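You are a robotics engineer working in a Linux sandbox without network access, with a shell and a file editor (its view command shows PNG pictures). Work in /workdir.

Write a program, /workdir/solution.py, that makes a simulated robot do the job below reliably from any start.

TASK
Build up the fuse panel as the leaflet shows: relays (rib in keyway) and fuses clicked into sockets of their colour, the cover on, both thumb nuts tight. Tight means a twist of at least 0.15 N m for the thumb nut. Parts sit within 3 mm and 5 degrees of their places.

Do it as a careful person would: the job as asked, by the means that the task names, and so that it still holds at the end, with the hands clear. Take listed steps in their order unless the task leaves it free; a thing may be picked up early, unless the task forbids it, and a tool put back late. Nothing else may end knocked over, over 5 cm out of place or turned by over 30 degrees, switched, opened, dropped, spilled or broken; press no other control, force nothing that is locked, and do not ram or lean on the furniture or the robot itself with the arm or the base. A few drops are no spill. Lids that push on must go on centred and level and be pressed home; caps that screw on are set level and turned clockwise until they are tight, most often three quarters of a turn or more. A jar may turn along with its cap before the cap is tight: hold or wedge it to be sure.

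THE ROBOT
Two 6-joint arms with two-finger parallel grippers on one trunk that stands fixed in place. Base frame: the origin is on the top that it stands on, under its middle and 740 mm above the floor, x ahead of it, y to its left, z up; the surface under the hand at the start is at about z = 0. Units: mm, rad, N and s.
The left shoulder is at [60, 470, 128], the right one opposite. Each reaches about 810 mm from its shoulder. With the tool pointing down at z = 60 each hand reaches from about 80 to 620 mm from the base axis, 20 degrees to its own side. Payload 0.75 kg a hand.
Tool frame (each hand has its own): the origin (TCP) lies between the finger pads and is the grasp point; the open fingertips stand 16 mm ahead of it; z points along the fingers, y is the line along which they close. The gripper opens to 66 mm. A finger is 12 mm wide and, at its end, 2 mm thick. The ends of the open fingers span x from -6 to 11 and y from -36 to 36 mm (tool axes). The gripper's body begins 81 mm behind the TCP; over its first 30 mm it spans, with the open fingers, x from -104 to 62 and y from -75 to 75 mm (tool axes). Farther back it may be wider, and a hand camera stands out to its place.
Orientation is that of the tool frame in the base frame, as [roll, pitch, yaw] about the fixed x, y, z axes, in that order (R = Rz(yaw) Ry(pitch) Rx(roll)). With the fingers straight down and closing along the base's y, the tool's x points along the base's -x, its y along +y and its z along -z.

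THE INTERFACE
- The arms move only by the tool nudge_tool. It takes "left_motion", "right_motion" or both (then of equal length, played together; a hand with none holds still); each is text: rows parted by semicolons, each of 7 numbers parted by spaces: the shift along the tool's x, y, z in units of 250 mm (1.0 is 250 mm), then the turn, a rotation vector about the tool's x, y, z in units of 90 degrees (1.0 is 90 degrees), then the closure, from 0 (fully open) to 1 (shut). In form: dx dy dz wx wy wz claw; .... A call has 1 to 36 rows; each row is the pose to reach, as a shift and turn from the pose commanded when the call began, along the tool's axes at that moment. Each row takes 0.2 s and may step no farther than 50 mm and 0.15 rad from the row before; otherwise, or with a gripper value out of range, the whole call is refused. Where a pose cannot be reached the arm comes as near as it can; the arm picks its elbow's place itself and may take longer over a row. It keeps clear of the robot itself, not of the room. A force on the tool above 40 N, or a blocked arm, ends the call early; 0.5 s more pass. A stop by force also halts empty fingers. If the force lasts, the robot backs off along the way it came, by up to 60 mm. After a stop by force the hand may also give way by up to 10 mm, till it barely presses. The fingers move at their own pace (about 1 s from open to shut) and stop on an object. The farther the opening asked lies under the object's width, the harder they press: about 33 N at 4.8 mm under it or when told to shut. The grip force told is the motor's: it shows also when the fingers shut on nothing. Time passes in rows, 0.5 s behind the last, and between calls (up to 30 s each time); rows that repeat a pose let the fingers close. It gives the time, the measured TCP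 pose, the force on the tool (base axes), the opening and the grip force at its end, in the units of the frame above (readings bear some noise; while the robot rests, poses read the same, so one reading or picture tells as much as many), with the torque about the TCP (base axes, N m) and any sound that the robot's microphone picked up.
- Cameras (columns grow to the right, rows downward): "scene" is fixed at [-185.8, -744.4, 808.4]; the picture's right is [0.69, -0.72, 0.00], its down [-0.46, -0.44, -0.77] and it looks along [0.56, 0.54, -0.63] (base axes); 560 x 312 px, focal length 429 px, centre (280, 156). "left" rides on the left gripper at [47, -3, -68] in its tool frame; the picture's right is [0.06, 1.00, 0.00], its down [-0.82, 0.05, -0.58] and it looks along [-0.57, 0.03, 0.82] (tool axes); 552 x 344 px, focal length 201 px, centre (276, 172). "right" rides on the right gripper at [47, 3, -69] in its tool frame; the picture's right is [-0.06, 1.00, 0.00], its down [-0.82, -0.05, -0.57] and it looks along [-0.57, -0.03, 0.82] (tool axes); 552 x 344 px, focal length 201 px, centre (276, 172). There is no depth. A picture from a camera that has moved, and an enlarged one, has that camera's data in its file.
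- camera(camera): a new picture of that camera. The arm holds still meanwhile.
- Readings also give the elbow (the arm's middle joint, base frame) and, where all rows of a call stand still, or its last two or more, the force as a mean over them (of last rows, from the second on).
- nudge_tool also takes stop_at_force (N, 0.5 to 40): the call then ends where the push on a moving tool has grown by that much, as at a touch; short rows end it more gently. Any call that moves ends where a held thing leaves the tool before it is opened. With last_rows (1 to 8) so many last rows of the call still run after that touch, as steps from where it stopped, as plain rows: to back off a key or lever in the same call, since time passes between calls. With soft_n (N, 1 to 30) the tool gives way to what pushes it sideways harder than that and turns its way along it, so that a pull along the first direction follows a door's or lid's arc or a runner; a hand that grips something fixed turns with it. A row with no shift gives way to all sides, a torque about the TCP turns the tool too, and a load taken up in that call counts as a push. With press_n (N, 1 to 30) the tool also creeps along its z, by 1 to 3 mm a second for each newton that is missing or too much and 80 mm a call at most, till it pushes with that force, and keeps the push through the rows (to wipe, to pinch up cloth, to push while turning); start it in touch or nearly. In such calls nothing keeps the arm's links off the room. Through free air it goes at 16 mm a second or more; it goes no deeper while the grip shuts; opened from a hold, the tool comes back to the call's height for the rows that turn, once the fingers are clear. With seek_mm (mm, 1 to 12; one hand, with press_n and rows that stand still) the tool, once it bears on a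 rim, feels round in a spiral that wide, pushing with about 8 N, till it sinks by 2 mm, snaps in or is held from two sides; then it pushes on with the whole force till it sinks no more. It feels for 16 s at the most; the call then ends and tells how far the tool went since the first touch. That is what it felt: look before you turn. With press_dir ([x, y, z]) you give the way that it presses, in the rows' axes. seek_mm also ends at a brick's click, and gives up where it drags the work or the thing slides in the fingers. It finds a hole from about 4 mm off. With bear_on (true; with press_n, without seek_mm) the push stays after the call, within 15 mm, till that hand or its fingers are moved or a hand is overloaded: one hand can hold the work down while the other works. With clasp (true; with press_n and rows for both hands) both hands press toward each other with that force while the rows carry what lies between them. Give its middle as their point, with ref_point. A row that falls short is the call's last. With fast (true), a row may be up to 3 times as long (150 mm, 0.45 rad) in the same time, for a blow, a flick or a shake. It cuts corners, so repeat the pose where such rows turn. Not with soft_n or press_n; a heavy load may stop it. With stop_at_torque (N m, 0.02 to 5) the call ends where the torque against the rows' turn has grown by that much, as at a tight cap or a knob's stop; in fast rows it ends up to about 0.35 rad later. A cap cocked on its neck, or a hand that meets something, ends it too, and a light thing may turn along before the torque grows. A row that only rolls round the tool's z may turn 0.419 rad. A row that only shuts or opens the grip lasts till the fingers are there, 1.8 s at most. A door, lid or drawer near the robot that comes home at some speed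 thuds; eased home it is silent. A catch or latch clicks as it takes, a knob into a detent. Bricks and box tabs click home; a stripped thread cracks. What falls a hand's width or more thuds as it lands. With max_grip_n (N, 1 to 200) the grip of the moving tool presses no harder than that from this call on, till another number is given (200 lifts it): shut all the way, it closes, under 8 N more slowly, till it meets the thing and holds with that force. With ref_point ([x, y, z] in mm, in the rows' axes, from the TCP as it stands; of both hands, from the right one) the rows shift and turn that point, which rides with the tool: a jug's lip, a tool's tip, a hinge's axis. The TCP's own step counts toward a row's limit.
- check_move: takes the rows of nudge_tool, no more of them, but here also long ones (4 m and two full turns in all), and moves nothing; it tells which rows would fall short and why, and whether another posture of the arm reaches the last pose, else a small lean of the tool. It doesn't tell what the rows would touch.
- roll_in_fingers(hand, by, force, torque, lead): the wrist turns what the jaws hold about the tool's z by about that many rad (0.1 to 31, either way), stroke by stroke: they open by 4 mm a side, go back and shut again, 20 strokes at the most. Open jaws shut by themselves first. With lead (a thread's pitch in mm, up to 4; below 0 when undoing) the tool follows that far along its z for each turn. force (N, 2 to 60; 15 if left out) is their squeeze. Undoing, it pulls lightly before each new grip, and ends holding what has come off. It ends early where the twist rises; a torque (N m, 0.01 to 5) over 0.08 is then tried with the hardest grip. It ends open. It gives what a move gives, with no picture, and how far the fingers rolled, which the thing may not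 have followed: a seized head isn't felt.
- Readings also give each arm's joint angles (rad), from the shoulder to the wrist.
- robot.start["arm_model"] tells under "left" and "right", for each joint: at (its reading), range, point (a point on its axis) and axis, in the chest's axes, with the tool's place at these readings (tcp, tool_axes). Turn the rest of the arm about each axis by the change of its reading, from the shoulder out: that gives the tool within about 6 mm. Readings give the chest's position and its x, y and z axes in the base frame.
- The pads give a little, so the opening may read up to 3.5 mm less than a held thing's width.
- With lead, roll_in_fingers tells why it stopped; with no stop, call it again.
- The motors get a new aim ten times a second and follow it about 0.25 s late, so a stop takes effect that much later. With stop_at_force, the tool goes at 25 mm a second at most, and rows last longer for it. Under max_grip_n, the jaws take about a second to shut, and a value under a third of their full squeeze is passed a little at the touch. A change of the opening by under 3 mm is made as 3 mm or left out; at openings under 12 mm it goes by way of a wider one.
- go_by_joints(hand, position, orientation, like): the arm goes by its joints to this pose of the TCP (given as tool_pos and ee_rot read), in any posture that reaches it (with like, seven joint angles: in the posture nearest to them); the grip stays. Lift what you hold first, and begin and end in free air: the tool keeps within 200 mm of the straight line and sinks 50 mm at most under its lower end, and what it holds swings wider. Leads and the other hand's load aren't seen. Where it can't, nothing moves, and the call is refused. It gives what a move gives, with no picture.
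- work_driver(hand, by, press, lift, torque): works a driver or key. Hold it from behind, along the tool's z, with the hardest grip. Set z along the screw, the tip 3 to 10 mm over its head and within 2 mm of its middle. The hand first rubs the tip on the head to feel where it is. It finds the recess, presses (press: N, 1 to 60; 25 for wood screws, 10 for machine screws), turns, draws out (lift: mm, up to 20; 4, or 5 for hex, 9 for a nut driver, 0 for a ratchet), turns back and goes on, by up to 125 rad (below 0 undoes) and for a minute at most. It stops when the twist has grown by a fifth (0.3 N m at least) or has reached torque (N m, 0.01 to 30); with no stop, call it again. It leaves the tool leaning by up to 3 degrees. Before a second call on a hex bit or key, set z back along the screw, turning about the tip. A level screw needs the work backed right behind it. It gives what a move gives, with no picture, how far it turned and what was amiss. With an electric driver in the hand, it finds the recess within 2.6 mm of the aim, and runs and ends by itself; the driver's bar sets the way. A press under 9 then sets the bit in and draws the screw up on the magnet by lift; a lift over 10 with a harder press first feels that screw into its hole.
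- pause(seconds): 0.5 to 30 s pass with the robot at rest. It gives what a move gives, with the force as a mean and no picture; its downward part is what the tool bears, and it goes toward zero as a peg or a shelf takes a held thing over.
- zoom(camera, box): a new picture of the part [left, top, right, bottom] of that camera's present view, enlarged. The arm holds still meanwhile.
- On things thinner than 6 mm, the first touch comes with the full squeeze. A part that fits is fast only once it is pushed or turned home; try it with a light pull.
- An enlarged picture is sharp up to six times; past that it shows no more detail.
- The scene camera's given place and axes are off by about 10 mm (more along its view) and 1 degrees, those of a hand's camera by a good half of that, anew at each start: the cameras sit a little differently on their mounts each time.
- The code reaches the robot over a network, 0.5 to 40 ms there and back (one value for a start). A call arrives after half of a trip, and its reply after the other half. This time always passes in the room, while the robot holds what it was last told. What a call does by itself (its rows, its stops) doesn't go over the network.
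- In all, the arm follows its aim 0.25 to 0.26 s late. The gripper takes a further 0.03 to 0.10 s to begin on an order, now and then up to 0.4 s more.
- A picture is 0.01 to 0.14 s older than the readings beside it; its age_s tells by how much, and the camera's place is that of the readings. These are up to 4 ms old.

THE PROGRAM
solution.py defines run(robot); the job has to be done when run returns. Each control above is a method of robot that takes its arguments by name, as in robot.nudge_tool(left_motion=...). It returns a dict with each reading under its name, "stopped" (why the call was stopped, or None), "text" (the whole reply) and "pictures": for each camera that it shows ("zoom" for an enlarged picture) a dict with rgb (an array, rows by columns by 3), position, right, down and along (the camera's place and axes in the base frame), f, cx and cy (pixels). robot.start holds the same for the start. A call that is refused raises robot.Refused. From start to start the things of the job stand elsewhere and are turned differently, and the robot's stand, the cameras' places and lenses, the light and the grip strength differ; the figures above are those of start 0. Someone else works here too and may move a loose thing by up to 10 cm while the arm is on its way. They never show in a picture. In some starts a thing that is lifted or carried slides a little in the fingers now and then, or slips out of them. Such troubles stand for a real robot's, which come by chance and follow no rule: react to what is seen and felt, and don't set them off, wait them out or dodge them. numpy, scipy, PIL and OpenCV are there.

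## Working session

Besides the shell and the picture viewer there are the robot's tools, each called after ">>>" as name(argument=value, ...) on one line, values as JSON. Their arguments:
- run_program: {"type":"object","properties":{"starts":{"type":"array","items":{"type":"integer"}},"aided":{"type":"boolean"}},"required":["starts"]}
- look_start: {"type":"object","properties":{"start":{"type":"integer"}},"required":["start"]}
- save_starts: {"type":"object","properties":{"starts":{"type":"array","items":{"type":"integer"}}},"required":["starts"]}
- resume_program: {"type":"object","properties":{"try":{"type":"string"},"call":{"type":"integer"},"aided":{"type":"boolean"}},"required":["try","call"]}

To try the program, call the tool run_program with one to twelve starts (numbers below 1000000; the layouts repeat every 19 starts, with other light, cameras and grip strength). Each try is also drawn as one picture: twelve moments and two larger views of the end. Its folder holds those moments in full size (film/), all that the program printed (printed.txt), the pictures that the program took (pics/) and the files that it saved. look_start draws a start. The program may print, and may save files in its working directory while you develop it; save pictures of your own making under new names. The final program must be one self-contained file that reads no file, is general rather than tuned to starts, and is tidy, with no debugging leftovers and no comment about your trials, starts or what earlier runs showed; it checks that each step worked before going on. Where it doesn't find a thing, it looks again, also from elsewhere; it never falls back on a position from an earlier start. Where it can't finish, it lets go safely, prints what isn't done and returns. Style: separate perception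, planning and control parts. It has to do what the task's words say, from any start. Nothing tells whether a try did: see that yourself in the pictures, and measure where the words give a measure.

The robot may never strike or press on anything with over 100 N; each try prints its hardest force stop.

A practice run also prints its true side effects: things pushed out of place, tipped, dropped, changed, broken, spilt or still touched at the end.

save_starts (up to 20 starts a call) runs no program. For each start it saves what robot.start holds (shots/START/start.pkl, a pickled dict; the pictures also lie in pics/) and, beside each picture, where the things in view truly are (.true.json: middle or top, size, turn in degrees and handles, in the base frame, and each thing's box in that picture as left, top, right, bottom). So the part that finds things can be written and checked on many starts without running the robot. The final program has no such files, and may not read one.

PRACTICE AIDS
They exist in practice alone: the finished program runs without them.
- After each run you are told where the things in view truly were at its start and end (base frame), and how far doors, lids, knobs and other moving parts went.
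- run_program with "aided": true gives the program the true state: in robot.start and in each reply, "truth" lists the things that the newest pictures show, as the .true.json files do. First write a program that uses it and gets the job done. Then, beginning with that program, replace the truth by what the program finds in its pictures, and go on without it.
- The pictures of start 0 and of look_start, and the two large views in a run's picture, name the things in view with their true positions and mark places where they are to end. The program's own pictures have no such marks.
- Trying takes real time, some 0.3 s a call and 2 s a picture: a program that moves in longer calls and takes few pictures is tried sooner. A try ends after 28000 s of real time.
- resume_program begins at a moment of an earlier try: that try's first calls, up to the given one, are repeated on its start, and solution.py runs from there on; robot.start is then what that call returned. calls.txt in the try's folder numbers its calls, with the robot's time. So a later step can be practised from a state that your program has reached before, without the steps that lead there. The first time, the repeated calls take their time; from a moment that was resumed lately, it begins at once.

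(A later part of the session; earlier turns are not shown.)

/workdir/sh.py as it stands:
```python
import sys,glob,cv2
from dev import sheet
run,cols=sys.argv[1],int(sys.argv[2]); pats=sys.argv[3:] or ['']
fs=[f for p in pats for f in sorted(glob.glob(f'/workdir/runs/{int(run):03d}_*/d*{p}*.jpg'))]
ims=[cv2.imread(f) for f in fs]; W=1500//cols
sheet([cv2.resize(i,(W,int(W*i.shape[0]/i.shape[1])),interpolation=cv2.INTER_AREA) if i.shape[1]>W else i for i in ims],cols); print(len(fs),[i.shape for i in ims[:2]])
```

>>> resume_program(try="026_start0", call=690)

```text
start 0: the program ran to its end; ended at 1126 s after 49 calls; force stops 0; side effects: none; picture: runs/028_start0/film.png
truly, at the start (base frame, mm): panel cover middle [345.0, -480.0, 29.0], turned 135.0 degrees; blue relay middle [440.0, 61.0, 14.0], turned -157.0 degrees; white relay middle [333.0, 409.0, 14.0], turned -95.0 degrees; purple relay middle [432.0, 435.0, 14.0], turned 84.0 degrees; white relay middle [546.0, 190.0, 14.0], turned -4.0 degrees; blue relay middle [569.0, 351.0, 14.0], turned 121.0 degrees; yellow blade fuse middle [421.0, 130.0, 5.0], turned 63.0 degrees; red blade fuse middle [489.0, 251.0, 5.0], turned -48.0 degrees; yellow blade fuse middle [168.0, -71.0, 5.0], turned -118.0 degrees; orange blade fuse middle [402.0, -1.0, 5.0], turned -36.0 degrees; blue blade fuse middle [124.0, 177.0, 5.0], turned 108.0 degrees; orange blade fuse middle [407.0, -103.0, 5.0], turned -48.0 degrees; blue blade fuse middle [268.0, 113.0, 9.0], turned -178.0 degrees; yellow blade fuse middle [162.0, 84.0, 5.0], turned 104.0 degrees; green blade fuse middle [162.0, 301.0, 5.0], turned 10.0 degrees; red blade fuse middle [108.0, -37.0, 5.0], turned 121.0 degrees
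truly, at the end (base frame, mm): panel cover middle [275.0, -51.0, 59.0], turned -90.0 degrees; blue relay middle [315.0, -139.0, 41.0], turned -90.0 degrees; white relay middle [314.0, -94.0, 41.0], turned -90.0 degrees; purple relay middle [314.0, -50.0, 41.0], turned -90.0 degrees; white relay middle [314.0, -6.0, 41.0], turned -90.0 degrees; blue relay middle [314.0, 39.0, 41.0], turned -90.0 degrees; green blade fuse middle [462.0, -21.0, 5.0], turned -45.0 degrees; yellow blade fuse middle [421.0, 130.0, 5.0], turned 63.0 degrees; red blade fuse middle [489.0, 251.0, 5.0], turned -48.0 degrees; yellow blade fuse middle [168.0, -71.0, 5.0], turned -118.0 degrees; blue blade fuse middle [124.0, 177.0, 5.0], turned 108.0 degrees; orange blade fuse middle [407.0, -103.0, 5.0], turned -48.0 degrees; yellow blade fuse middle [162.0, 84.0, 5.0], turned 104.0 degrees; green blade fuse middle [162.0, 301.0, 5.0], turned 10.0 degrees; red blade fuse middle [108.0, -37.0, 5.0], turned 121.0 degrees; thumb nut middle [63.0, -90.0, 8.0], turned -25.0 degrees
calls 739 sim 1126 wall 222 in calls 221 pics 11
```

```bash
cd /workdir; cut -c1-400 runs/028_start0/log.txt; python3 sh.py 28 4
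```

```text
690  take dark thumb nut [ 244. -233.   10.] right cost 0.4 open 38 tilt 0 -> right thumb nut
693   hover 0.74 [ 0.  -0.1  0. ] [ 0.   0.  -3.7]
695    settle x1 [ 0.9 -0.  -0.2] F [ 1.8  1.5 -0.1]
698    settle x2 [ 0.1  0.6 -0.2] F [ 2.   1.8 -1.5]
700   width 22.2
706   hand 0.62 [-0.1 -0.7  0.4] [-0.  0. -0.]
707   labels 95 0.56 [ 0.2  0.4 -0. ] [ 0. -0.  0.]
707 grip [-0.72 -0.05 11.06]
716    settle x8 [ 0.2 -0.5  0.3] F [ 2.4  1.8 -1.4]
716 settled [ 0.55 -0.09  5.34] [ 2.4  1.8 -1.4] [-0.07, -0.01, 0.05] 22.2 -2.723 0.0
718 2 [-0.16  0.59  2.04] [-0.4 -1.4 -0.2] [0.07, -0.05, -0.01] 22.2 -2.724 0.005
719 0 [-0.05  0.49  0.22] [-1.7 -0.7  3.6] [-0.03, 0.05, -0.03] 22.2 -2.724 0.006
720 -2 [-0.22  0.38  0.16] [-0.7  0.6  5.7] [-0.14, 0.13, 0.01] 22.2 -2.722 0.004
721    press 6 z 98.9 moved [-0.1  0.  -0.1] F [ 0.  -0.2  4.6] w 22.2
721 pressed [-0.28  0.29  0.07] [ 0.  -0.2  4.6] [-0.01, 0.06, -0.03] 22.2 -2.722 0.0
724 roll [ 0.21 -0.48 -2.48] [-1.6 -2.9  1.1] [0.05, -0.16, 0.08] 22.2 -1.036 0.013
726 roll [ 0.09 -0.72 -2.6 ] [-1.3  1.3  2.4] [0.09, 0.18, 0.04] 22.2 0.665 0.013
728 roll [ 0.29 -0.51 -2.99] [0.9 0.8 1.4] [0.08, 0.06, 0.02] 22.2 2.372 0.006
729    press 9 z 95.7 moved [0. 0. 0.] F [-0.9 -1.5 -8.1] w 22.2
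729 pull [ 0.28 -0.51 -2.99] [-0.9 -1.5 -8.1] [0.03, -0.18, 0.0] 22.2 2.374 -0.002
730    press 0 z 95.7 moved [0. 0. 0.] F [-2.8 -2.9 -0.5] w 22.2
730 relax [ 0.28 -0.51 -2.99] [-2.8 -2.9 -0.5] [0.12, -0.06, 0.0] 22.2 2.374 0.0
732 rolled [-0.36 -1.08 -6.36] [-0.1  1.7 -0.1] [-0.09, 0.03, 0.04] 35.6 2.51 -0.136
732 ['time_s: 1016.8', 'fingers rolled: 15.882', 'strokes: 6'] 1016.8
734 rolled [ 1.64 -1.24 -7.97] [-0.2  0.   0.2] [0.07, -0.01, 0.03] 35.6 2.474 -0.1
734 ['time_s: 1078.1', 'fingers rolled: 15.708', 'strokes: 6'] 1078.1
736    STOP roll_in_fingers the twist at the wrist rose to the torque asked for
736 rolled [ 0.15 -0.1  -9.46] [0.9 0.3 0.1] [-0.02, 0.04, -0.01] 35.6 -0.0 2.374
736 ['time_s: 1112.3', 'fingers rolled: 3.77', 'strokes: 4', 'stopped: the twist at the wrist rose to the torque asked for'] 1112.3
738    STOP roll_in_fingers the twist at the wrist rose to the torque asked for
738 rolled [ 0.45 -1.87 -9.44] [-0.1 -0.2 -0.9] [-0.01, 0.02, -0.01] 35.9 0.535 1.839
738 ['time_s: 1126.0', 'fingers rolled: 0.506', 'strokes: 2', 'stopped: the twist at the wrist rose to the torque asked for'] 1126.0
10 [(344, 552, 3), (344, 552, 3)]
```

View /workdir/tmp/g.png

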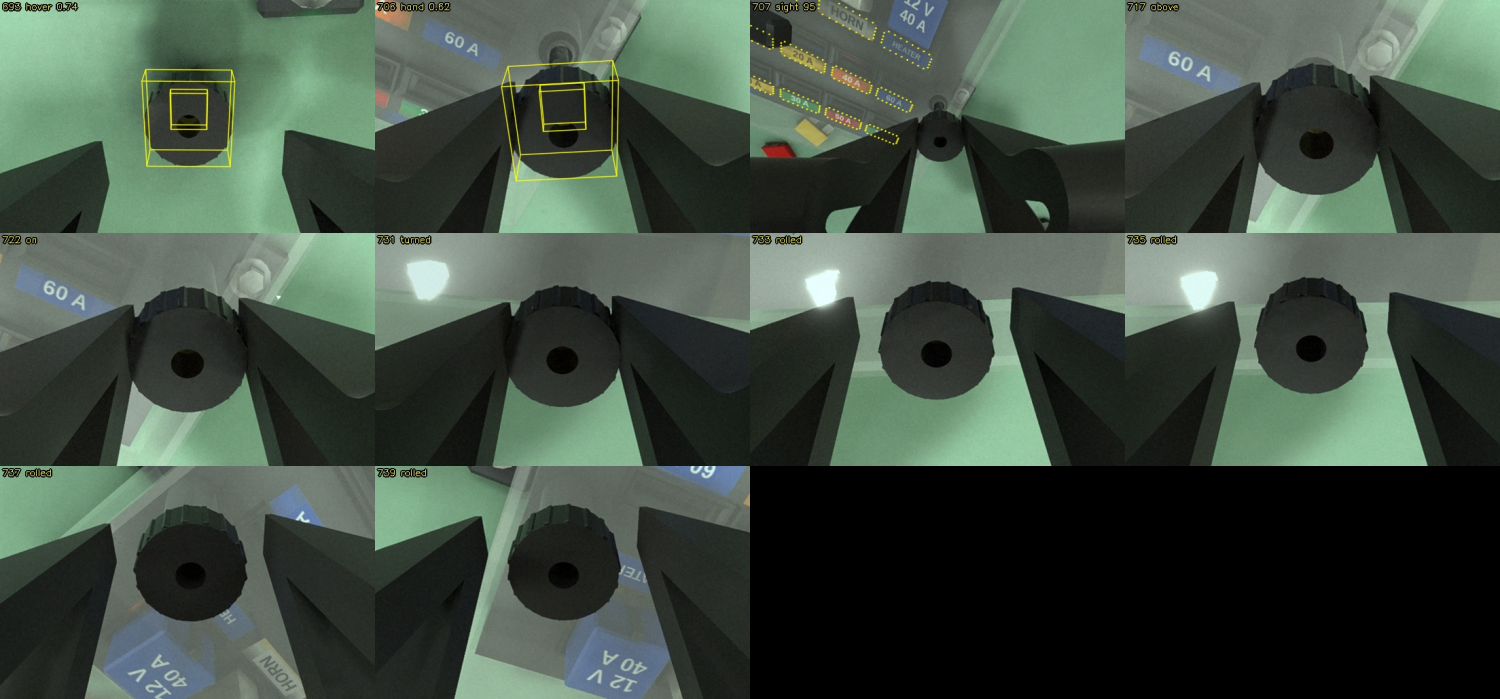

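```bash
cd /workdir; wc -l src/*.py; cat src/8_job.py
```

```text
  121 src/1_geometry.py
  214 src/2_shapes.py
  237 src/3_control.py
  612 src/4_perception.py
  105 src/5_scene.py
  129 src/6_planning.py
  232 src/7_moves.py
  328 src/8_job.py
 1978 total


# ======================================================================================
# The job
# ======================================================================================

SURVEY_TARGETS = np.array([(110, 20), (330, 60), (550, 130), (590, 400), (340, 480), (330, 270), (120, 250),
                           (110, -200), (330, -200), (520, -170), (560, -480), (330, -480)])


class Job:
    def __init__(self, robot):
        self.robot = robot
        self.arms = [Arm(robot, "left"), Arm(robot, "right")]
        self.calibration = Calibration(self.arms)
        self.scene = Scene()
        self.busy = None
        self.troubles = 0

    # ---- getting about

    def obstacles(self, arm, without=()):
        """What the arm has to keep clear of, once the other one is parked."""
        other = self.arms[1 - self.arms.index(arm)]
        return Obstacles(self.scene.boxes(without) + arm_boxes(other.chain, other.home if other is self.busy else other.q))

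    def travel(self, arm, q):
        """Take the arm to joint angles by a free route; the other arm is parked first."""
        if self.busy is not arm:
            if self.busy is not None:
                self.park(self.busy)
            self.busy = arm
        for _ in range(3):
            path = route(arm.chain, arm.q, q, self.obstacles(arm), arm.hand)
            if path is None:
                raise Trouble("no free way for the arm")
            if not arm.aim_known:
                arm.resync()
            if arm.follow(path):
                return
        raise Trouble("the arm was held up")

    def hover(self, arm, tool):
        self.travel(arm, arm.chain.joints(shifted(tool, HOVER * Z)))

    def park(self, arm):
        self.busy = arm
        self.travel(arm, arm.home)
        self.busy = None

    def look_from(self, arm, postures, clearance=25):
        """Go to the first of the postures that is clear; False if there is none."""
        obstacles, hand = self.obstacles(arm), arm.hand
        for q in postures:
            if room(arm.chain, q, obstacles, hand) >= clearance:
                self.travel(arm, q)
                arm.wait()
                return True
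        return False

    # ---- calibration

    def read_fingertips(self, arm):
        view = arm.view(apply(arm.pose, fingertip_outline(arm.width)[0]), 14, hide_fingers=False)
        fit = fit_fingertips(view)
        if fit.share > 0.8:
            self.calibration.add(arm, view, fit, of_panel=False)
        return fit.share > 0.8

    def read_labels(self, arm):
        """Fit the panel in the arm's present view and feed the calibration; False if it does not show."""
        if self.scene.panel is None:
            view = arm.view()
            guess = search_panel(view, frame(p=view.on_level(view.size * [0.5, 0.2], PANEL_HEIGHT)), 200, deg(np.arange(-24, 25, 4)))
        else:
            view = arm.view(apply(self.scene.panel, LABEL_OUTLINE[0]), 15)
            guess = search_panel(view, self.scene.panel, 60, deg(np.arange(-9, 10, 3)))
        if guess is None:
            return False
        fit = fit_labels([view], guess, (4, 3, 1.5, 1, 0.6))
        if fit.matched < 160 or fit.share < 0.5:
            return False
        self.calibration.add(arm, view, fit)
        self.scene.panel = self.calibration.panel
        return True

    def find_panel(self):
        for x, y in ((260, -20), (260, -170), (260, 130), (160, -20), (360, -20)):
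            for arm in reversed(self.arms):
                postures = viewpoints(arm, [x, y, PANEL_HEIGHT], (270, 230), -arm.sign * deg([0, 40]))
                if self.look_from(arm, postures) and self.read_labels(arm):
                    return
        raise Trouble("the panel was not found")

    def calibrate(self):
        for arm in self.arms:
            arm.resync()
        for arm in reversed(self.arms):
            self.park(arm)
        self.find_panel()
        for arm in reversed(self.arms):
            labels, fingertips = 0, 0
            for q in calibration_postures(arm, self.scene.panel, self.obstacles(arm)):
                labels += self.look_from(arm, [q]) and self.read_labels(arm)
                if labels > 3 and fingertips < 2:
                    fingertips += self.read_fingertips(arm)
            if labels < 5:
                raise Trouble(f"the {arm.side} camera could not be calibrated")

    # ---- looking for things

    def survey(self):
        """Look the whole table over; the places looked at differ a little after each trouble."""
        views, stray = [], np.random.default_rng(self.troubles).uniform(-50, 50, 2) * (self.scene.table is not None)
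        for arm in self.arms:
            for x, y in SURVEY_TARGETS + stray:
                if (y > self.scene.panel[1, 3]) == (arm.sign > 0):
                    if self.look_from(arm, viewpoints(arm, [x, y, 0], (380, 320, 260), deg([0, 20, -20, 180]))):
                        views += arm.panorama()
        self.scene.survey(views)

    def look_at(self, point, distances, headings):
        """Bring a camera over a point, if possible that of the nearer arm; returns the arm."""
        for arm in sorted(self.arms, key=lambda arm: norm(arm.chain.shoulder - point) - 120 * (arm is self.busy)):
            if self.look_from(arm, viewpoints(arm, point, distances, headings)):
                if arm.width < 20:
                    arm.grip(45)
                return arm
        raise Trouble("there is no place to look from")

    def inspect(self, point):
        """Take a close look at the things near a point, and look around if one of them has gone."""
        scene, point = self.scene, np.r_[point[:2], 10.0]
        missing = scene.missing(scene.things).total()
        arm = self.look_at(point, (190, 230, 160, 280), deg(np.arange(0, 360, 60) + 23 * self.troubles))
        scene.update([arm.view(point, 75)], close=True)
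        for thing in scene.things:
            thing.checked |= norm(thing.place[:2] - point[:2]) < 25
        if scene.missing(scene.things).total() > missing:
            self.look_around(point)

    def look_around(self, point):
        """Look for missing things in the wider surroundings of a point."""
        for heading in deg([0, 180, 90]):
            arm = self.look_at(np.r_[point[:2], 0], (350, 300, 260), heading + deg([0, 25, -25, 50, -50]))
            self.scene.update(arm.panorama())
            if not self.scene.missing(self.scene.things):
                return

    # ---- handling loose things

    def planner(self, thing, *gone):
        return MovePlanner(thing, {arm: self.obstacles(arm, (thing, *gone)) for arm in self.arms}, self.scene)

    def approach(self, arm, thing, tool, opening):
        """Hover over a tool pose (in the thing's frame) and measure the thing anew; returns the pose to go to."""
        self.hover(arm, thing.pose @ tool)
        arm.grip(opening)
        again = find_again(arm.view(thing.place, thing.kind.radius + 20), thing)
        distance, angle = gap(again.pose, thing.pose)
        if again.score < 0.5 or distance > 13 or angle > deg(15):
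            self.scene.failed_tools.append(thing.pose @ tool)
            raise Trouble(f"the {thing} does not lie as expected", thing.place)
        thing.pose = again.pose
        return thing.pose @ tool

    def take(self, move):
        thing, arm = move.thing, move.arm
        tool = self.approach(arm, thing, move.hold.tool, move.opening)
        above = shifted(tool, (thing.top - apply(tool, TIP)[2] + 6) * Z)
        arm.line(above)
        arm.settle(above, 1.2, 3)
        arm.line(tool, 10)
        if arm.settle(tool) < 3.0:
            arm.grip(0)
        if not -3.5 < arm.width - move.hold.width < 1.5:
            self.scene.failed_tools.append(tool)
            arm.grip(move.opening)
            raise Trouble(f"the fingers missed the {thing}", thing.place)
        self.scene.things.remove(thing)
        arm.load = Thing(thing.kind, thing.colour, inv(move.hold.tool))
        arm.line(shifted(tool, HOVER * Z))

    def lay(self, arm, pose):
        """Lay the load down at a pose."""
        load, tool = arm.load, pose @ inv(arm.load.pose)
        self.hover(arm, tool)
        arm.line(shifted(tool, 7 * Z))
        arm.settle(shifted(tool, 6 * Z), 1.5, 3)
        if not arm.touching:
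            arm.line(shifted(tool, 0.8 * Z), 8)
        arm.grip(arm.width + 12)
        load.pose, load.checked = pose, True
        self.scene.things.append(load)
        arm.line(shifted(tool, HOVER * Z))

    def put_away(self, arm):
        """Lay the load down on any free patch of the table, much as it is held."""
        pose = free_place(arm, self.obstacles(arm), self.scene)
        self.lay(arm, pose)
        self.scene.things[-1].checked = False

    # ---- fitting parts

    def line_up(self, arm, seat):
        """Measure, over a seat, how the part sits in the fingers; returns the seat as this camera sees it."""
        part, scene = arm.load, self.scene
        corners = apply(inv(arm.mount @ twist(arm.mount_error)) @ part.pose, part.kind.body)
        box, views = arm.lens.box_around(corners, 14), []
        for by in (HOVER * Z - 18 * X, 26 * Z):
            arm.line(shifted(seat, by) @ inv(part.pose))
            views.append(arm.picture(box))
        grip, share = fit_in_hand(views, part, part.pose)
        if share < 0.5:
            raise Trouble(f"the {part} does not show in the fingers")
        part.pose = grip
        view = arm.view(seat[:3, 3], 75)
        hidden = [Thing(part.kind, part.colour, view.tool @ grip)] + scene.fitted()
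        view = view.without([thing.hulls(1.5)[0] for thing in hidden])
        fit = fit_labels([view], scene.panel, (3, 2, 1, 0.6), np.diag([6, 6, 10] + [4e5] * 3))
        return fit.pose @ inv(scene.panel) @ seat if fit.matched > 25 and fit.share > 0.45 else seat

    def push_in(self, arm, seat):
        """Push the held part into its socket till it is well started; False if it does not go in."""
        grip = arm.load.pose
        at = lambda height: shifted(seat, height * Z) @ inv(grip)
        height = lambda: (inv(seat) @ arm.pose @ grip)[2, 3]
        arm.line(at(20))
        arm.settle(at(19), 0.5)
        arm.line(at(9), 5)
        for force in (10, 16, 22):
            if height() < 6 or force > 10 and height() > 11.5:
                break
            arm.press(at(height()), -force * Z)
        started = height() < 9
        arm.relax()
        return started

    def press_home(self, socket):
        """Press on the part in a socket with the shut fingertips till it clicks."""
        top = apply(self.scene.panel, socket.middle + socket.kind.size[2] / 2 * Z)
        ways = touches(top + socket.started * Z, {arm: self.obstacles(arm) for arm in self.arms}, 0.15)
        _, arm, tool = min(ways, key=lambda way: way[0] + norm(way[1].chain.shoulder - top) / 60
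                           + 0.2 * abs(way[1].chain.joints(way[2]) - way[1].q).sum())
        at = lambda height: shifted(tool, (height - socket.started) * Z)
        height = lambda: arm.pose[2, 3] - at(0)[2, 3]
        arm.grip(0)
        self.travel(arm, arm.chain.joints(at(25)))
        arm.line(at(14))
        arm.settle(at(13), 1.0, 3)
        arm.line(at(3), 8)
        arm.heard.clear()
        for force in (15, 22, 28, 33, 37):
            if "snap" not in arm.heard:
                arm.press(at(height()), -force * Z)
        arm.relax()
        socket.fast = "snap" in arm.heard
        arm.line(at(35))

    def insert(self, move):
        arm, socket, part = move.arm, move.place, move.arm.load
        self.hover(arm, shifted(move.goal, -18 * X) @ inv(part.pose))
        arm.heard.clear()
        for _ in range(3):
            seat = self.line_up(arm, move.goal)
            if self.push_in(arm, seat):
                break
            arm.rise(20)
        else:
            raise Trouble(f"the {part} does not go into its socket")
        arm.grip(move.hold.width + 4)
        socket.filled = True
        socket.fast = "snap" in arm.heard
        arm.rise(30)
        if not socket.fast:
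            self.press_home(socket)

    def effort(self, part, places):
        planner = self.planner(part)
        move = planner.straight_in([place for place in places if place.suits(part)])
        if move:
            return move.cost - part.checked
        return 20 + min([take.cost for take in planner.takes(carrying_holds(part))], default=20) - part.checked

    def advance(self, places):
        """Bring the handiest part one step nearer to one of the places."""
        parts = [thing for thing in self.scene.things if any(place.suits(thing) for place in places)]
        if not parts:
            self.troubles += 5
            return self.survey()
        part = min(parts, key=lambda part: self.effort(part, places))
        if not part.checked:
            return self.inspect(part.place)
        planner, places = self.planner(part), [place for place in places if place.suits(part)]
        move = planner.straight_in(places) or planner.to_stage(places) or planner.into_the_open()
        if move is None:
            return self.free(part)
        self.take(move)
        if move.place:
            self.insert(move)
        else:
            self.lay(move.arm, move.goal)

    def free(self, part):
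        raise SystemExit(f"stuck {part} {part.place}")

    def attempt(self, step, *arguments):
        """Carry out a step. After a trouble, get the hand clear and look where things may have changed."""
        try:
            step(*arguments)
        except Trouble as trouble:
            print(trouble)
            self.troubles += 1
            if self.busy:
                self.busy.rise(HOVER)
                if self.busy.load:
                    self.put_away(self.busy)
            if trouble.place is not None:
                self.inspect(trouble.place)
                if self.scene.missing(self.scene.things):
                    self.look_around(trouble.place)

    def build(self, steps):
        for step in steps:
            while places := [place for place in step if not place.filled]:
                if self.troubles > 30:
                    return
                self.attempt(self.advance, places)
```

```bash
cd /workdir; cat src/1_geometry.py src/2_shapes.py
```

```text
"""Builds up the fuse panel: relays, fuses, cover and thumb nuts.

The file has five parts: geometry, the shapes of the things, control of one arm,
perception, planning, and the job that ties them together. Units: mm, rad, N.
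"""
import collections
import copy
import functools
import itertools

import cv2
import numpy as np
from scipy.optimize import least_squares
from scipy.spatial.transform import Rotation


# ======================================================================================
# Geometry and kinematics
# ======================================================================================

X, Y, Z = np.eye(3)
DOWN = np.diag([-1.0, 1.0, -1.0])
deg = np.radians


def rot(axis, angle):
    return cv2.Rodrigues(np.asarray(axis, float) * angle)[0]


def frame(R=None, p=None):
    T = np.eye(4)
    if R is not None:
        T[:3, :3] = R
    if p is not None:
        T[:3, 3] = p
    return T


def inv(T):
    return frame(T[:3, :3].T, -T[:3, :3].T @ T[:3, 3])


def apply(T, points):
    return np.asarray(points) @ T[:3, :3].T + T[:3, 3]


def shifted(T, by):
    return frame(T[:3, :3], T[:3, 3] + by)


def twist(v):
    """Pose from a shift and a rotation vector."""
    return frame(rot(v[3:], 1.0), v[:3])


def rotvec(R):
    return Rotation.from_matrix(R).as_rotvec()


def untwist(T):
    return np.r_[T[:3, 3], rotvec(T[:3, :3])]


def between(A, B, share):
    turn = rotvec(A[:3, :3].T @ B[:3, :3])
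    return frame(A[:3, :3] @ rot(turn, share), A[:3, 3] + share * (B[:3, 3] - A[:3, 3]))


def norm(v):
    return np.linalg.norm(v, axis=-1)


def gap(A, B):
    """Distance and angle between two poses."""
    cosine = (np.trace(A[:3, :3].T @ B[:3, :3]) - 1) / 2
    return norm(A[:3, 3] - B[:3, 3]), np.arccos(np.clip(cosine, -1, 1))


class Chain:
    """Kinematics of one arm: waist, shoulder, elbow, forearm roll, wrist pitch, wrist roll."""

    UPPER, BEND, FORE, HAND = 305.9, 0.196, 300.0, 199.75
    LOW = np.array([-2.9, -1.7, 0.36, -2.9, 0.2, -2.93])
    HIGH = np.array([2.9, 1.17, 2.65, 2.9, 2.1, 2.93])

    def __init__(self, shoulder):
        self.shoulder = np.array(shoulder, float)

    def links(self, q):
        """A point on each joint's axis, the axes, and the tool's pose."""
        waist = rot(Z, q[0])
        elbow = self.shoulder + waist @ rot(Y, q[1] + self.BEND)[:, 2] * self.UPPER
        fore = waist @ rot(Y, q[1] + q[2])
        wrist = elbow + fore[:, 2] * self.FORE
        rolled = fore @ rot(Z, q[3])
        R = rolled @ rot(Y, q[4]) @ rot(Z, q[5])
        points = np.array([self.shoulder, self.shoulder, elbow, wrist, wrist, wrist])
        axes = np.array([Z, waist[:, 1], waist[:, 1], fore[:, 2], rolled[:, 1], R[:, 2]])
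        return points, axes, frame(R, wrist + R[:, 2] * self.HAND)

    def tool(self, q):
        return self.links(q)[2]

    def jacobian(self, q):
        points, axes, T = self.links(q)
        return np.c_[np.cross(axes, T[:3, 3] - points), axes].T

    def joints(self, T):
        """The elbow-up solution; a pose out of reach gives a stretched arm."""
        w = T[:3, 3] - T[:3, 2] * self.HAND - self.shoulder
        a, b = self.UPPER, self.FORE
        elbow = np.arccos(np.clip((w @ w - a * a - b * b) / (2 * a * b), -1, 1))
        upper = np.arctan2(np.hypot(w[0], w[1]), w[2]) - np.arctan2(b * np.sin(elbow), a + b * np.cos(elbow))
        waist = np.arctan2(w[1], w[0])
        M = (rot(Z, waist) @ rot(Y, upper + elbow)).T @ T[:3, :3]
        return np.array([waist, upper - self.BEND, elbow + self.BEND, np.arctan2(M[1, 2], M[0, 2]),
                         np.arccos(np.clip(M[2, 2], -1, 1)), np.arctan2(M[2, 1], -M[2, 0])])

    def slack(self, q):
        """How far the nearest joint is from the end of its usable range."""
        return min((q - self.LOW).min(), (self.HIGH - q).min())


# ======================================================================================
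# Shapes of the things
# ======================================================================================

# The panel's frame lies in the middle of its top face, x toward the relays, y to the left.
PANEL_HEIGHT = 34.0
PANEL_HALF = np.array([74.0, 135.0])
STUDS = np.array([[0.3, -124.0, 0.0], [0.3, 124.0, 0.0]])
POST_HEIGHT, PLATE_HEIGHT, STUD_HEIGHT = 31.5, 33.5, 43.7

# Rows in the leaflet's order: kind, x of the sockets, x of the labels, pitch, label size, colours.
ROWS = (
    ("relay", 41.3, 16.83, 44.4, (11.22, 38.3), ("blue", "white", "purple", "white", "blue")),
    ("fuse", -10.4, -23.84, 37.0, (10.3, 31.5), ("blue", "orange", "yellow", "red", "yellow", "green")),
    ("fuse", -48.5, -61.96, 37.0, (10.3, 31.5), ("green", "red", "green", "yellow", "blue", "orange")),
)

# Shares of red, green and blue of the table top and of grey things in a balanced picture.
TABLE_SHARES, GREY_SHARES = np.float32([0.29, 0.395, 0.315]), np.float32([0.33, 0.35, 0.32])
# Hue (degrees), the saturation from which a pixel counts, and the tolerance of the hue (degrees).
HUES = {"blue": (-107, 0.11, 20), "purple": (-66, 0.07, 20), "yellow": (81, 0.13, 15), "orange": (53, 0.14, 13),
        "red": (29, 0.16, 13), "green": (171, 0.15, 25)}


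class Box:
    def __init__(self, low, high, pose=np.eye(4)):
        low, high = np.array(low, float), np.array(high, float)
        self.pose = pose @ frame(p=(low + high) / 2)
        self.half = (high - low) / 2

    def at(self, pose):
        return Box(-self.half, self.half, pose @ self.pose)

    def corners(self, grown=0.0):
        return apply(self.pose, np.array(list(itertools.product((-1, 1), repeat=3))) * (self.half + grown))

    def beside(self, point):
        """How far a point lies outside the box, seen from above; negative within."""
        return (abs(apply(inv(self.pose), point)) - self.half)[:2].max()

    def skin(self, step):
        """Points all over the surface."""
        axes = [np.linspace(-h, h, int(np.ceil(2 * h / step)) + 1) for h in self.half]
        points = np.stack(np.meshgrid(*axes), -1).reshape(-1, 3)
        return apply(self.pose, points[(abs(points) >= self.half - 1e-6).any(1)])


def bevelled(size, bevel):
    """Corners of a box with broken edges."""
    corners = np.array(list(itertools.product((-1, 1), repeat=3)))
    return np.vstack([corners * (np.array(size) / 2 - bevel * (1 - axis)) for axis in np.eye(3)])


def cylinder(radius, low, high):
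    turn = np.arange(24) * np.pi / 12
    return np.array([[radius * np.cos(a), radius * np.sin(a), z] for z in (low, high) for a in turn])


class Kind:
    """The shape of a kind of thing: a convex body around its frame's origin, and trimmings on it.

    trimmings are (box, look, outward direction); rests are (turn, height, usual) for each way it can lie;
    the thing looks the same again after a turn of `period` about its own z. boxes enclose all of it,
    and `visible` are the corners of all that shows.
    """

    def __init__(self, name, body, trimmings, rests, period, boxes=None):
        self.name, self.body, self.trimmings, self.rests, self.period = name, body, trimmings, rests, period
        self.size = np.ptp(body, axis=0)
        self.boxes = boxes or [Box(body.min(0), body.max(0))] + [box for box, _, _ in trimmings]
        self.visible = np.vstack([body] + [box.corners() for box, _, _ in trimmings])
        self.radius = norm(self.visible).max()


RACK_HEIGHT = 21.0
UP, OVER = np.eye(3), rot(X, np.pi)

# A part's z points away from its blades; a relay's x points to its rib.
FUSE = Kind("fuse", bevelled((9, 29, 21), 0.9),
            [(Box((-0.5, y - 4.2, -23.5), (0.5, y + 4.2, -10.5)), "metal", -Z) for y in (-8.2, 8.2)],
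            [(rot(Y, np.pi / 2), 4.5, True), (rot(X, np.pi / 2), 14.5, False), (OVER, 10.5, False), (UP, 23.5, False)],
            np.pi)
RELAY = Kind("relay", bevelled((28, 28, 24), 0.6),
             [(Box((-8, -8.5, -24), (9, 8.5, -12)), "metal", -Z), (Box((14, -2, -12), (17, 2, 11)), "dark", X)],
             [(rot(X, np.pi / 2), 14, True), (rot(X, -np.pi / 2), 14, True), (rot(Y, -np.pi / 2), 14, False),
              (rot(Y, np.pi / 2), 16, False), (OVER, 12, False), (UP, 24, False)], 2 * np.pi)
# A thumb nut's frame lies in its knurled head; its hub is below.
NUT = Kind("thumb nut", cylinder(12.2, -6, 6), [(Box((-5.5, -5.5, -10), (5.5, 5.5, -6)), "dark", -Z)],
           [(UP, 10, True), (rot(X, np.pi / 2), 12, False)], deg(15))

# The cover is clear: its frame lies in its dark handle, y along it.
COVER = Kind("cover", bevelled((14, 60, 20), 1.68), [], [(UP, 47, True)], np.pi,
             [Box((-7, -30, -10), (7, 30, 10)), Box((-79, -140, -47), (79, 140, -10))])

# Things that only stand in the way. The leaflet is a tent.
RACKS = [Kind("rack", bevelled((*size, RACK_HEIGHT), 0), [], [(UP, RACK_HEIGHT / 2, True)], np.pi)
         for size in ((168, 120), (260, 48))]
LEAFLET = Kind("leaflet", np.array([[x, y, z] for x, z in ((-95, 0), (95, 0), (0, 282)) for y in (-210, 210)]),
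               [], [(UP, 0, True)], np.pi,
               [Box((0, -210, 0), (60, 210, 298), frame(rot(Z, turn) @ rot(Y, 0.325), rot(Z, turn) @ [-95, 0, 0]))
                for turn in (0, np.pi)])


class Thing:
    def __init__(self, kind, colour, pose, score=0.0):
        self.kind, self.colour, self.pose, self.score = kind, colour, pose, score
        self.checked = False

    @property
    def place(self):
        return self.pose[:3, 3]

    @property
    def top(self):
        return apply(self.pose, self.kind.body)[:, 2].max()

    def boxes(self):
        return [box.at(self.pose) for box in self.kind.boxes]

    def hulls(self, grown=0.0):
        """The corners of convex solids that together cover what the thing hides."""
        if self.kind is LEAFLET:
            return [apply(self.pose, LEAFLET.body + grown * np.sign(LEAFLET.body))]
        return [box.corners(grown) for box in self.boxes()]

    def __str__(self):
        return f"{self.colour} {self.kind.name}"


class Place:
    """Where a thing belongs on the panel: the middle of its body, and the turns in which it may sit there.

    The fingers let go of it `started` above that.
    """

    def __init__(self, name, kind, colour, middle, turns, started=0.0):
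        self.name, self.kind, self.colour, self.middle, self.turns, self.started = name, kind, colour, middle, turns, started
        self.filled = self.fast = False

    def suits(self, thing):
        return thing.kind is self.kind and thing.colour == self.colour

    def seats(self, panel):
        return [panel @ frame(rot(Z, turn), self.middle) for turn in self.turns]

    def __str__(self):
        return self.name


class Socket(Place):
    def __init__(self, row, index):
        name, x, label_x, pitch, label_size, colours = ROWS[row]
        y = (index - (len(colours) - 1) / 2) * pitch
        kind, height, turns = (RELAY, 12.8, [np.pi]) if name == "relay" else (FUSE, 10.5, [np.pi, 0])
        super().__init__(f"{colours[index]} {name} in row {row + 1}, place {index + 1} from the right",
                         kind, colours[index], np.array([x, y, height]), turns, 6.0)
        self.label, self.label_half = np.array([label_x, y, 0.0]), np.array(label_size) / 2

    def label_box(self, panel):
        return Box((*-self.label_half, 0), (*self.label_half, 0), panel @ frame(p=self.label))


def leaflet_steps():
    """The places to be filled, grouped by the leaflet's steps."""
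    rows = [[Socket(row, index) for index in range(len(ROWS[row][-1]))] for row in range(len(ROWS))]
    above = (PLATE_HEIGHT + 10) * Z
    cover = Place("cover", COVER, "dark", STUDS.mean(0) + above, [0, np.pi])
    nuts = [Place(f"{side} thumb nut", NUT, "dark", stud + above, deg(np.arange(0, 360, 30)))
            for side, stud in zip(("right", "left"), STUDS)]
    return rows + [[cover], nuts]


SOCKETS = [socket for row in leaflet_steps()[:len(ROWS)] for socket in row]


def finger_sections(width):
    """Corners of one finger's cross-sections, from the tip back, in the tool's frame."""
    sections = []
    for back in (0, 3, 6, 10, 14, 19, 25, 32, 40, 50, 60, 71, 84, 97):
        low, high = max(-2.5 - 0.42 * back, -29), min(8.5 + 0.21 * back, 29)
        inner, outer = width / 2 + 0.1 * back, width / 2 + min(2.2 + 0.42 * back, 38)
        sections.append([[x, y, 16 - back] for x in (low, (low + high) / 2, high) for y in (inner, outer)])
    return np.array(sections)


HAND_BODY = (Box((-22, -75, -110), (22, 75, -81)), Box((35, -12, -105), (65, 12, -80)),
             Box((-110, -22, -150), (-55, 22, -98)), Box((-55, -38, -200), (35, 38, -110)))
HAND_SKIN = np.vstack([box.skin(16) for box in HAND_BODY])


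@functools.lru_cache(maxsize=256)
def hand_points(width, load=()):
    """Points on the gripper and on the boxes it carries, each with the room it should keep from other things."""
    finger = finger_sections(width).reshape(-1, 3)
    points = np.vstack([finger, finger * [1, -1, 1], HAND_SKIN] + [box.skin(20) for box in load])
    return points, np.clip((16 - points[:, 2]) * 0.04, 0, 4)


WIRES = Box((74, -17, -PANEL_HEIGHT), (116, 17, -4))
PANEL_BOXES = [Box((-74, -135, -PANEL_HEIGHT), (74, 135, 4.5)), WIRES]
PANEL_BOXES += [Box((-8, -8, 0), (8, 8, POST_HEIGHT), frame(p=stud)) for stud in STUDS]
PANEL_BOXES += [Box((-3.5, -3.5, 0), (3.5, 3.5, STUD_HEIGHT), frame(p=stud)) for stud in STUDS]
PANEL_BOXES += [Box((-13, -12, -PANEL_HEIGHT), (13, 12, 12 - PANEL_HEIGHT), frame(p=[0, y, 0])) for y in (-146, 146)]


def robot_boxes():
    """The camera mast at the origin and the arms' bases."""
    boxes = [Box((-28, -28, 0), (28, 28, 700), frame(rot(Y, deg(-20)), [0, 0, 60]))]
    for x, y, radius, height in ((0, 0, 51, 75), *((60, y, *size) for y in (-470, 470) for size in ((108, 25), (72, 160)))):
        side = 0.42 * radius
        boxes += [Box((-radius, -side, 0), (radius, side, height), frame(rot(Z, turn), [x, y, 0])) for turn in deg([0, 45, 90, 135])]
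    return boxes
```

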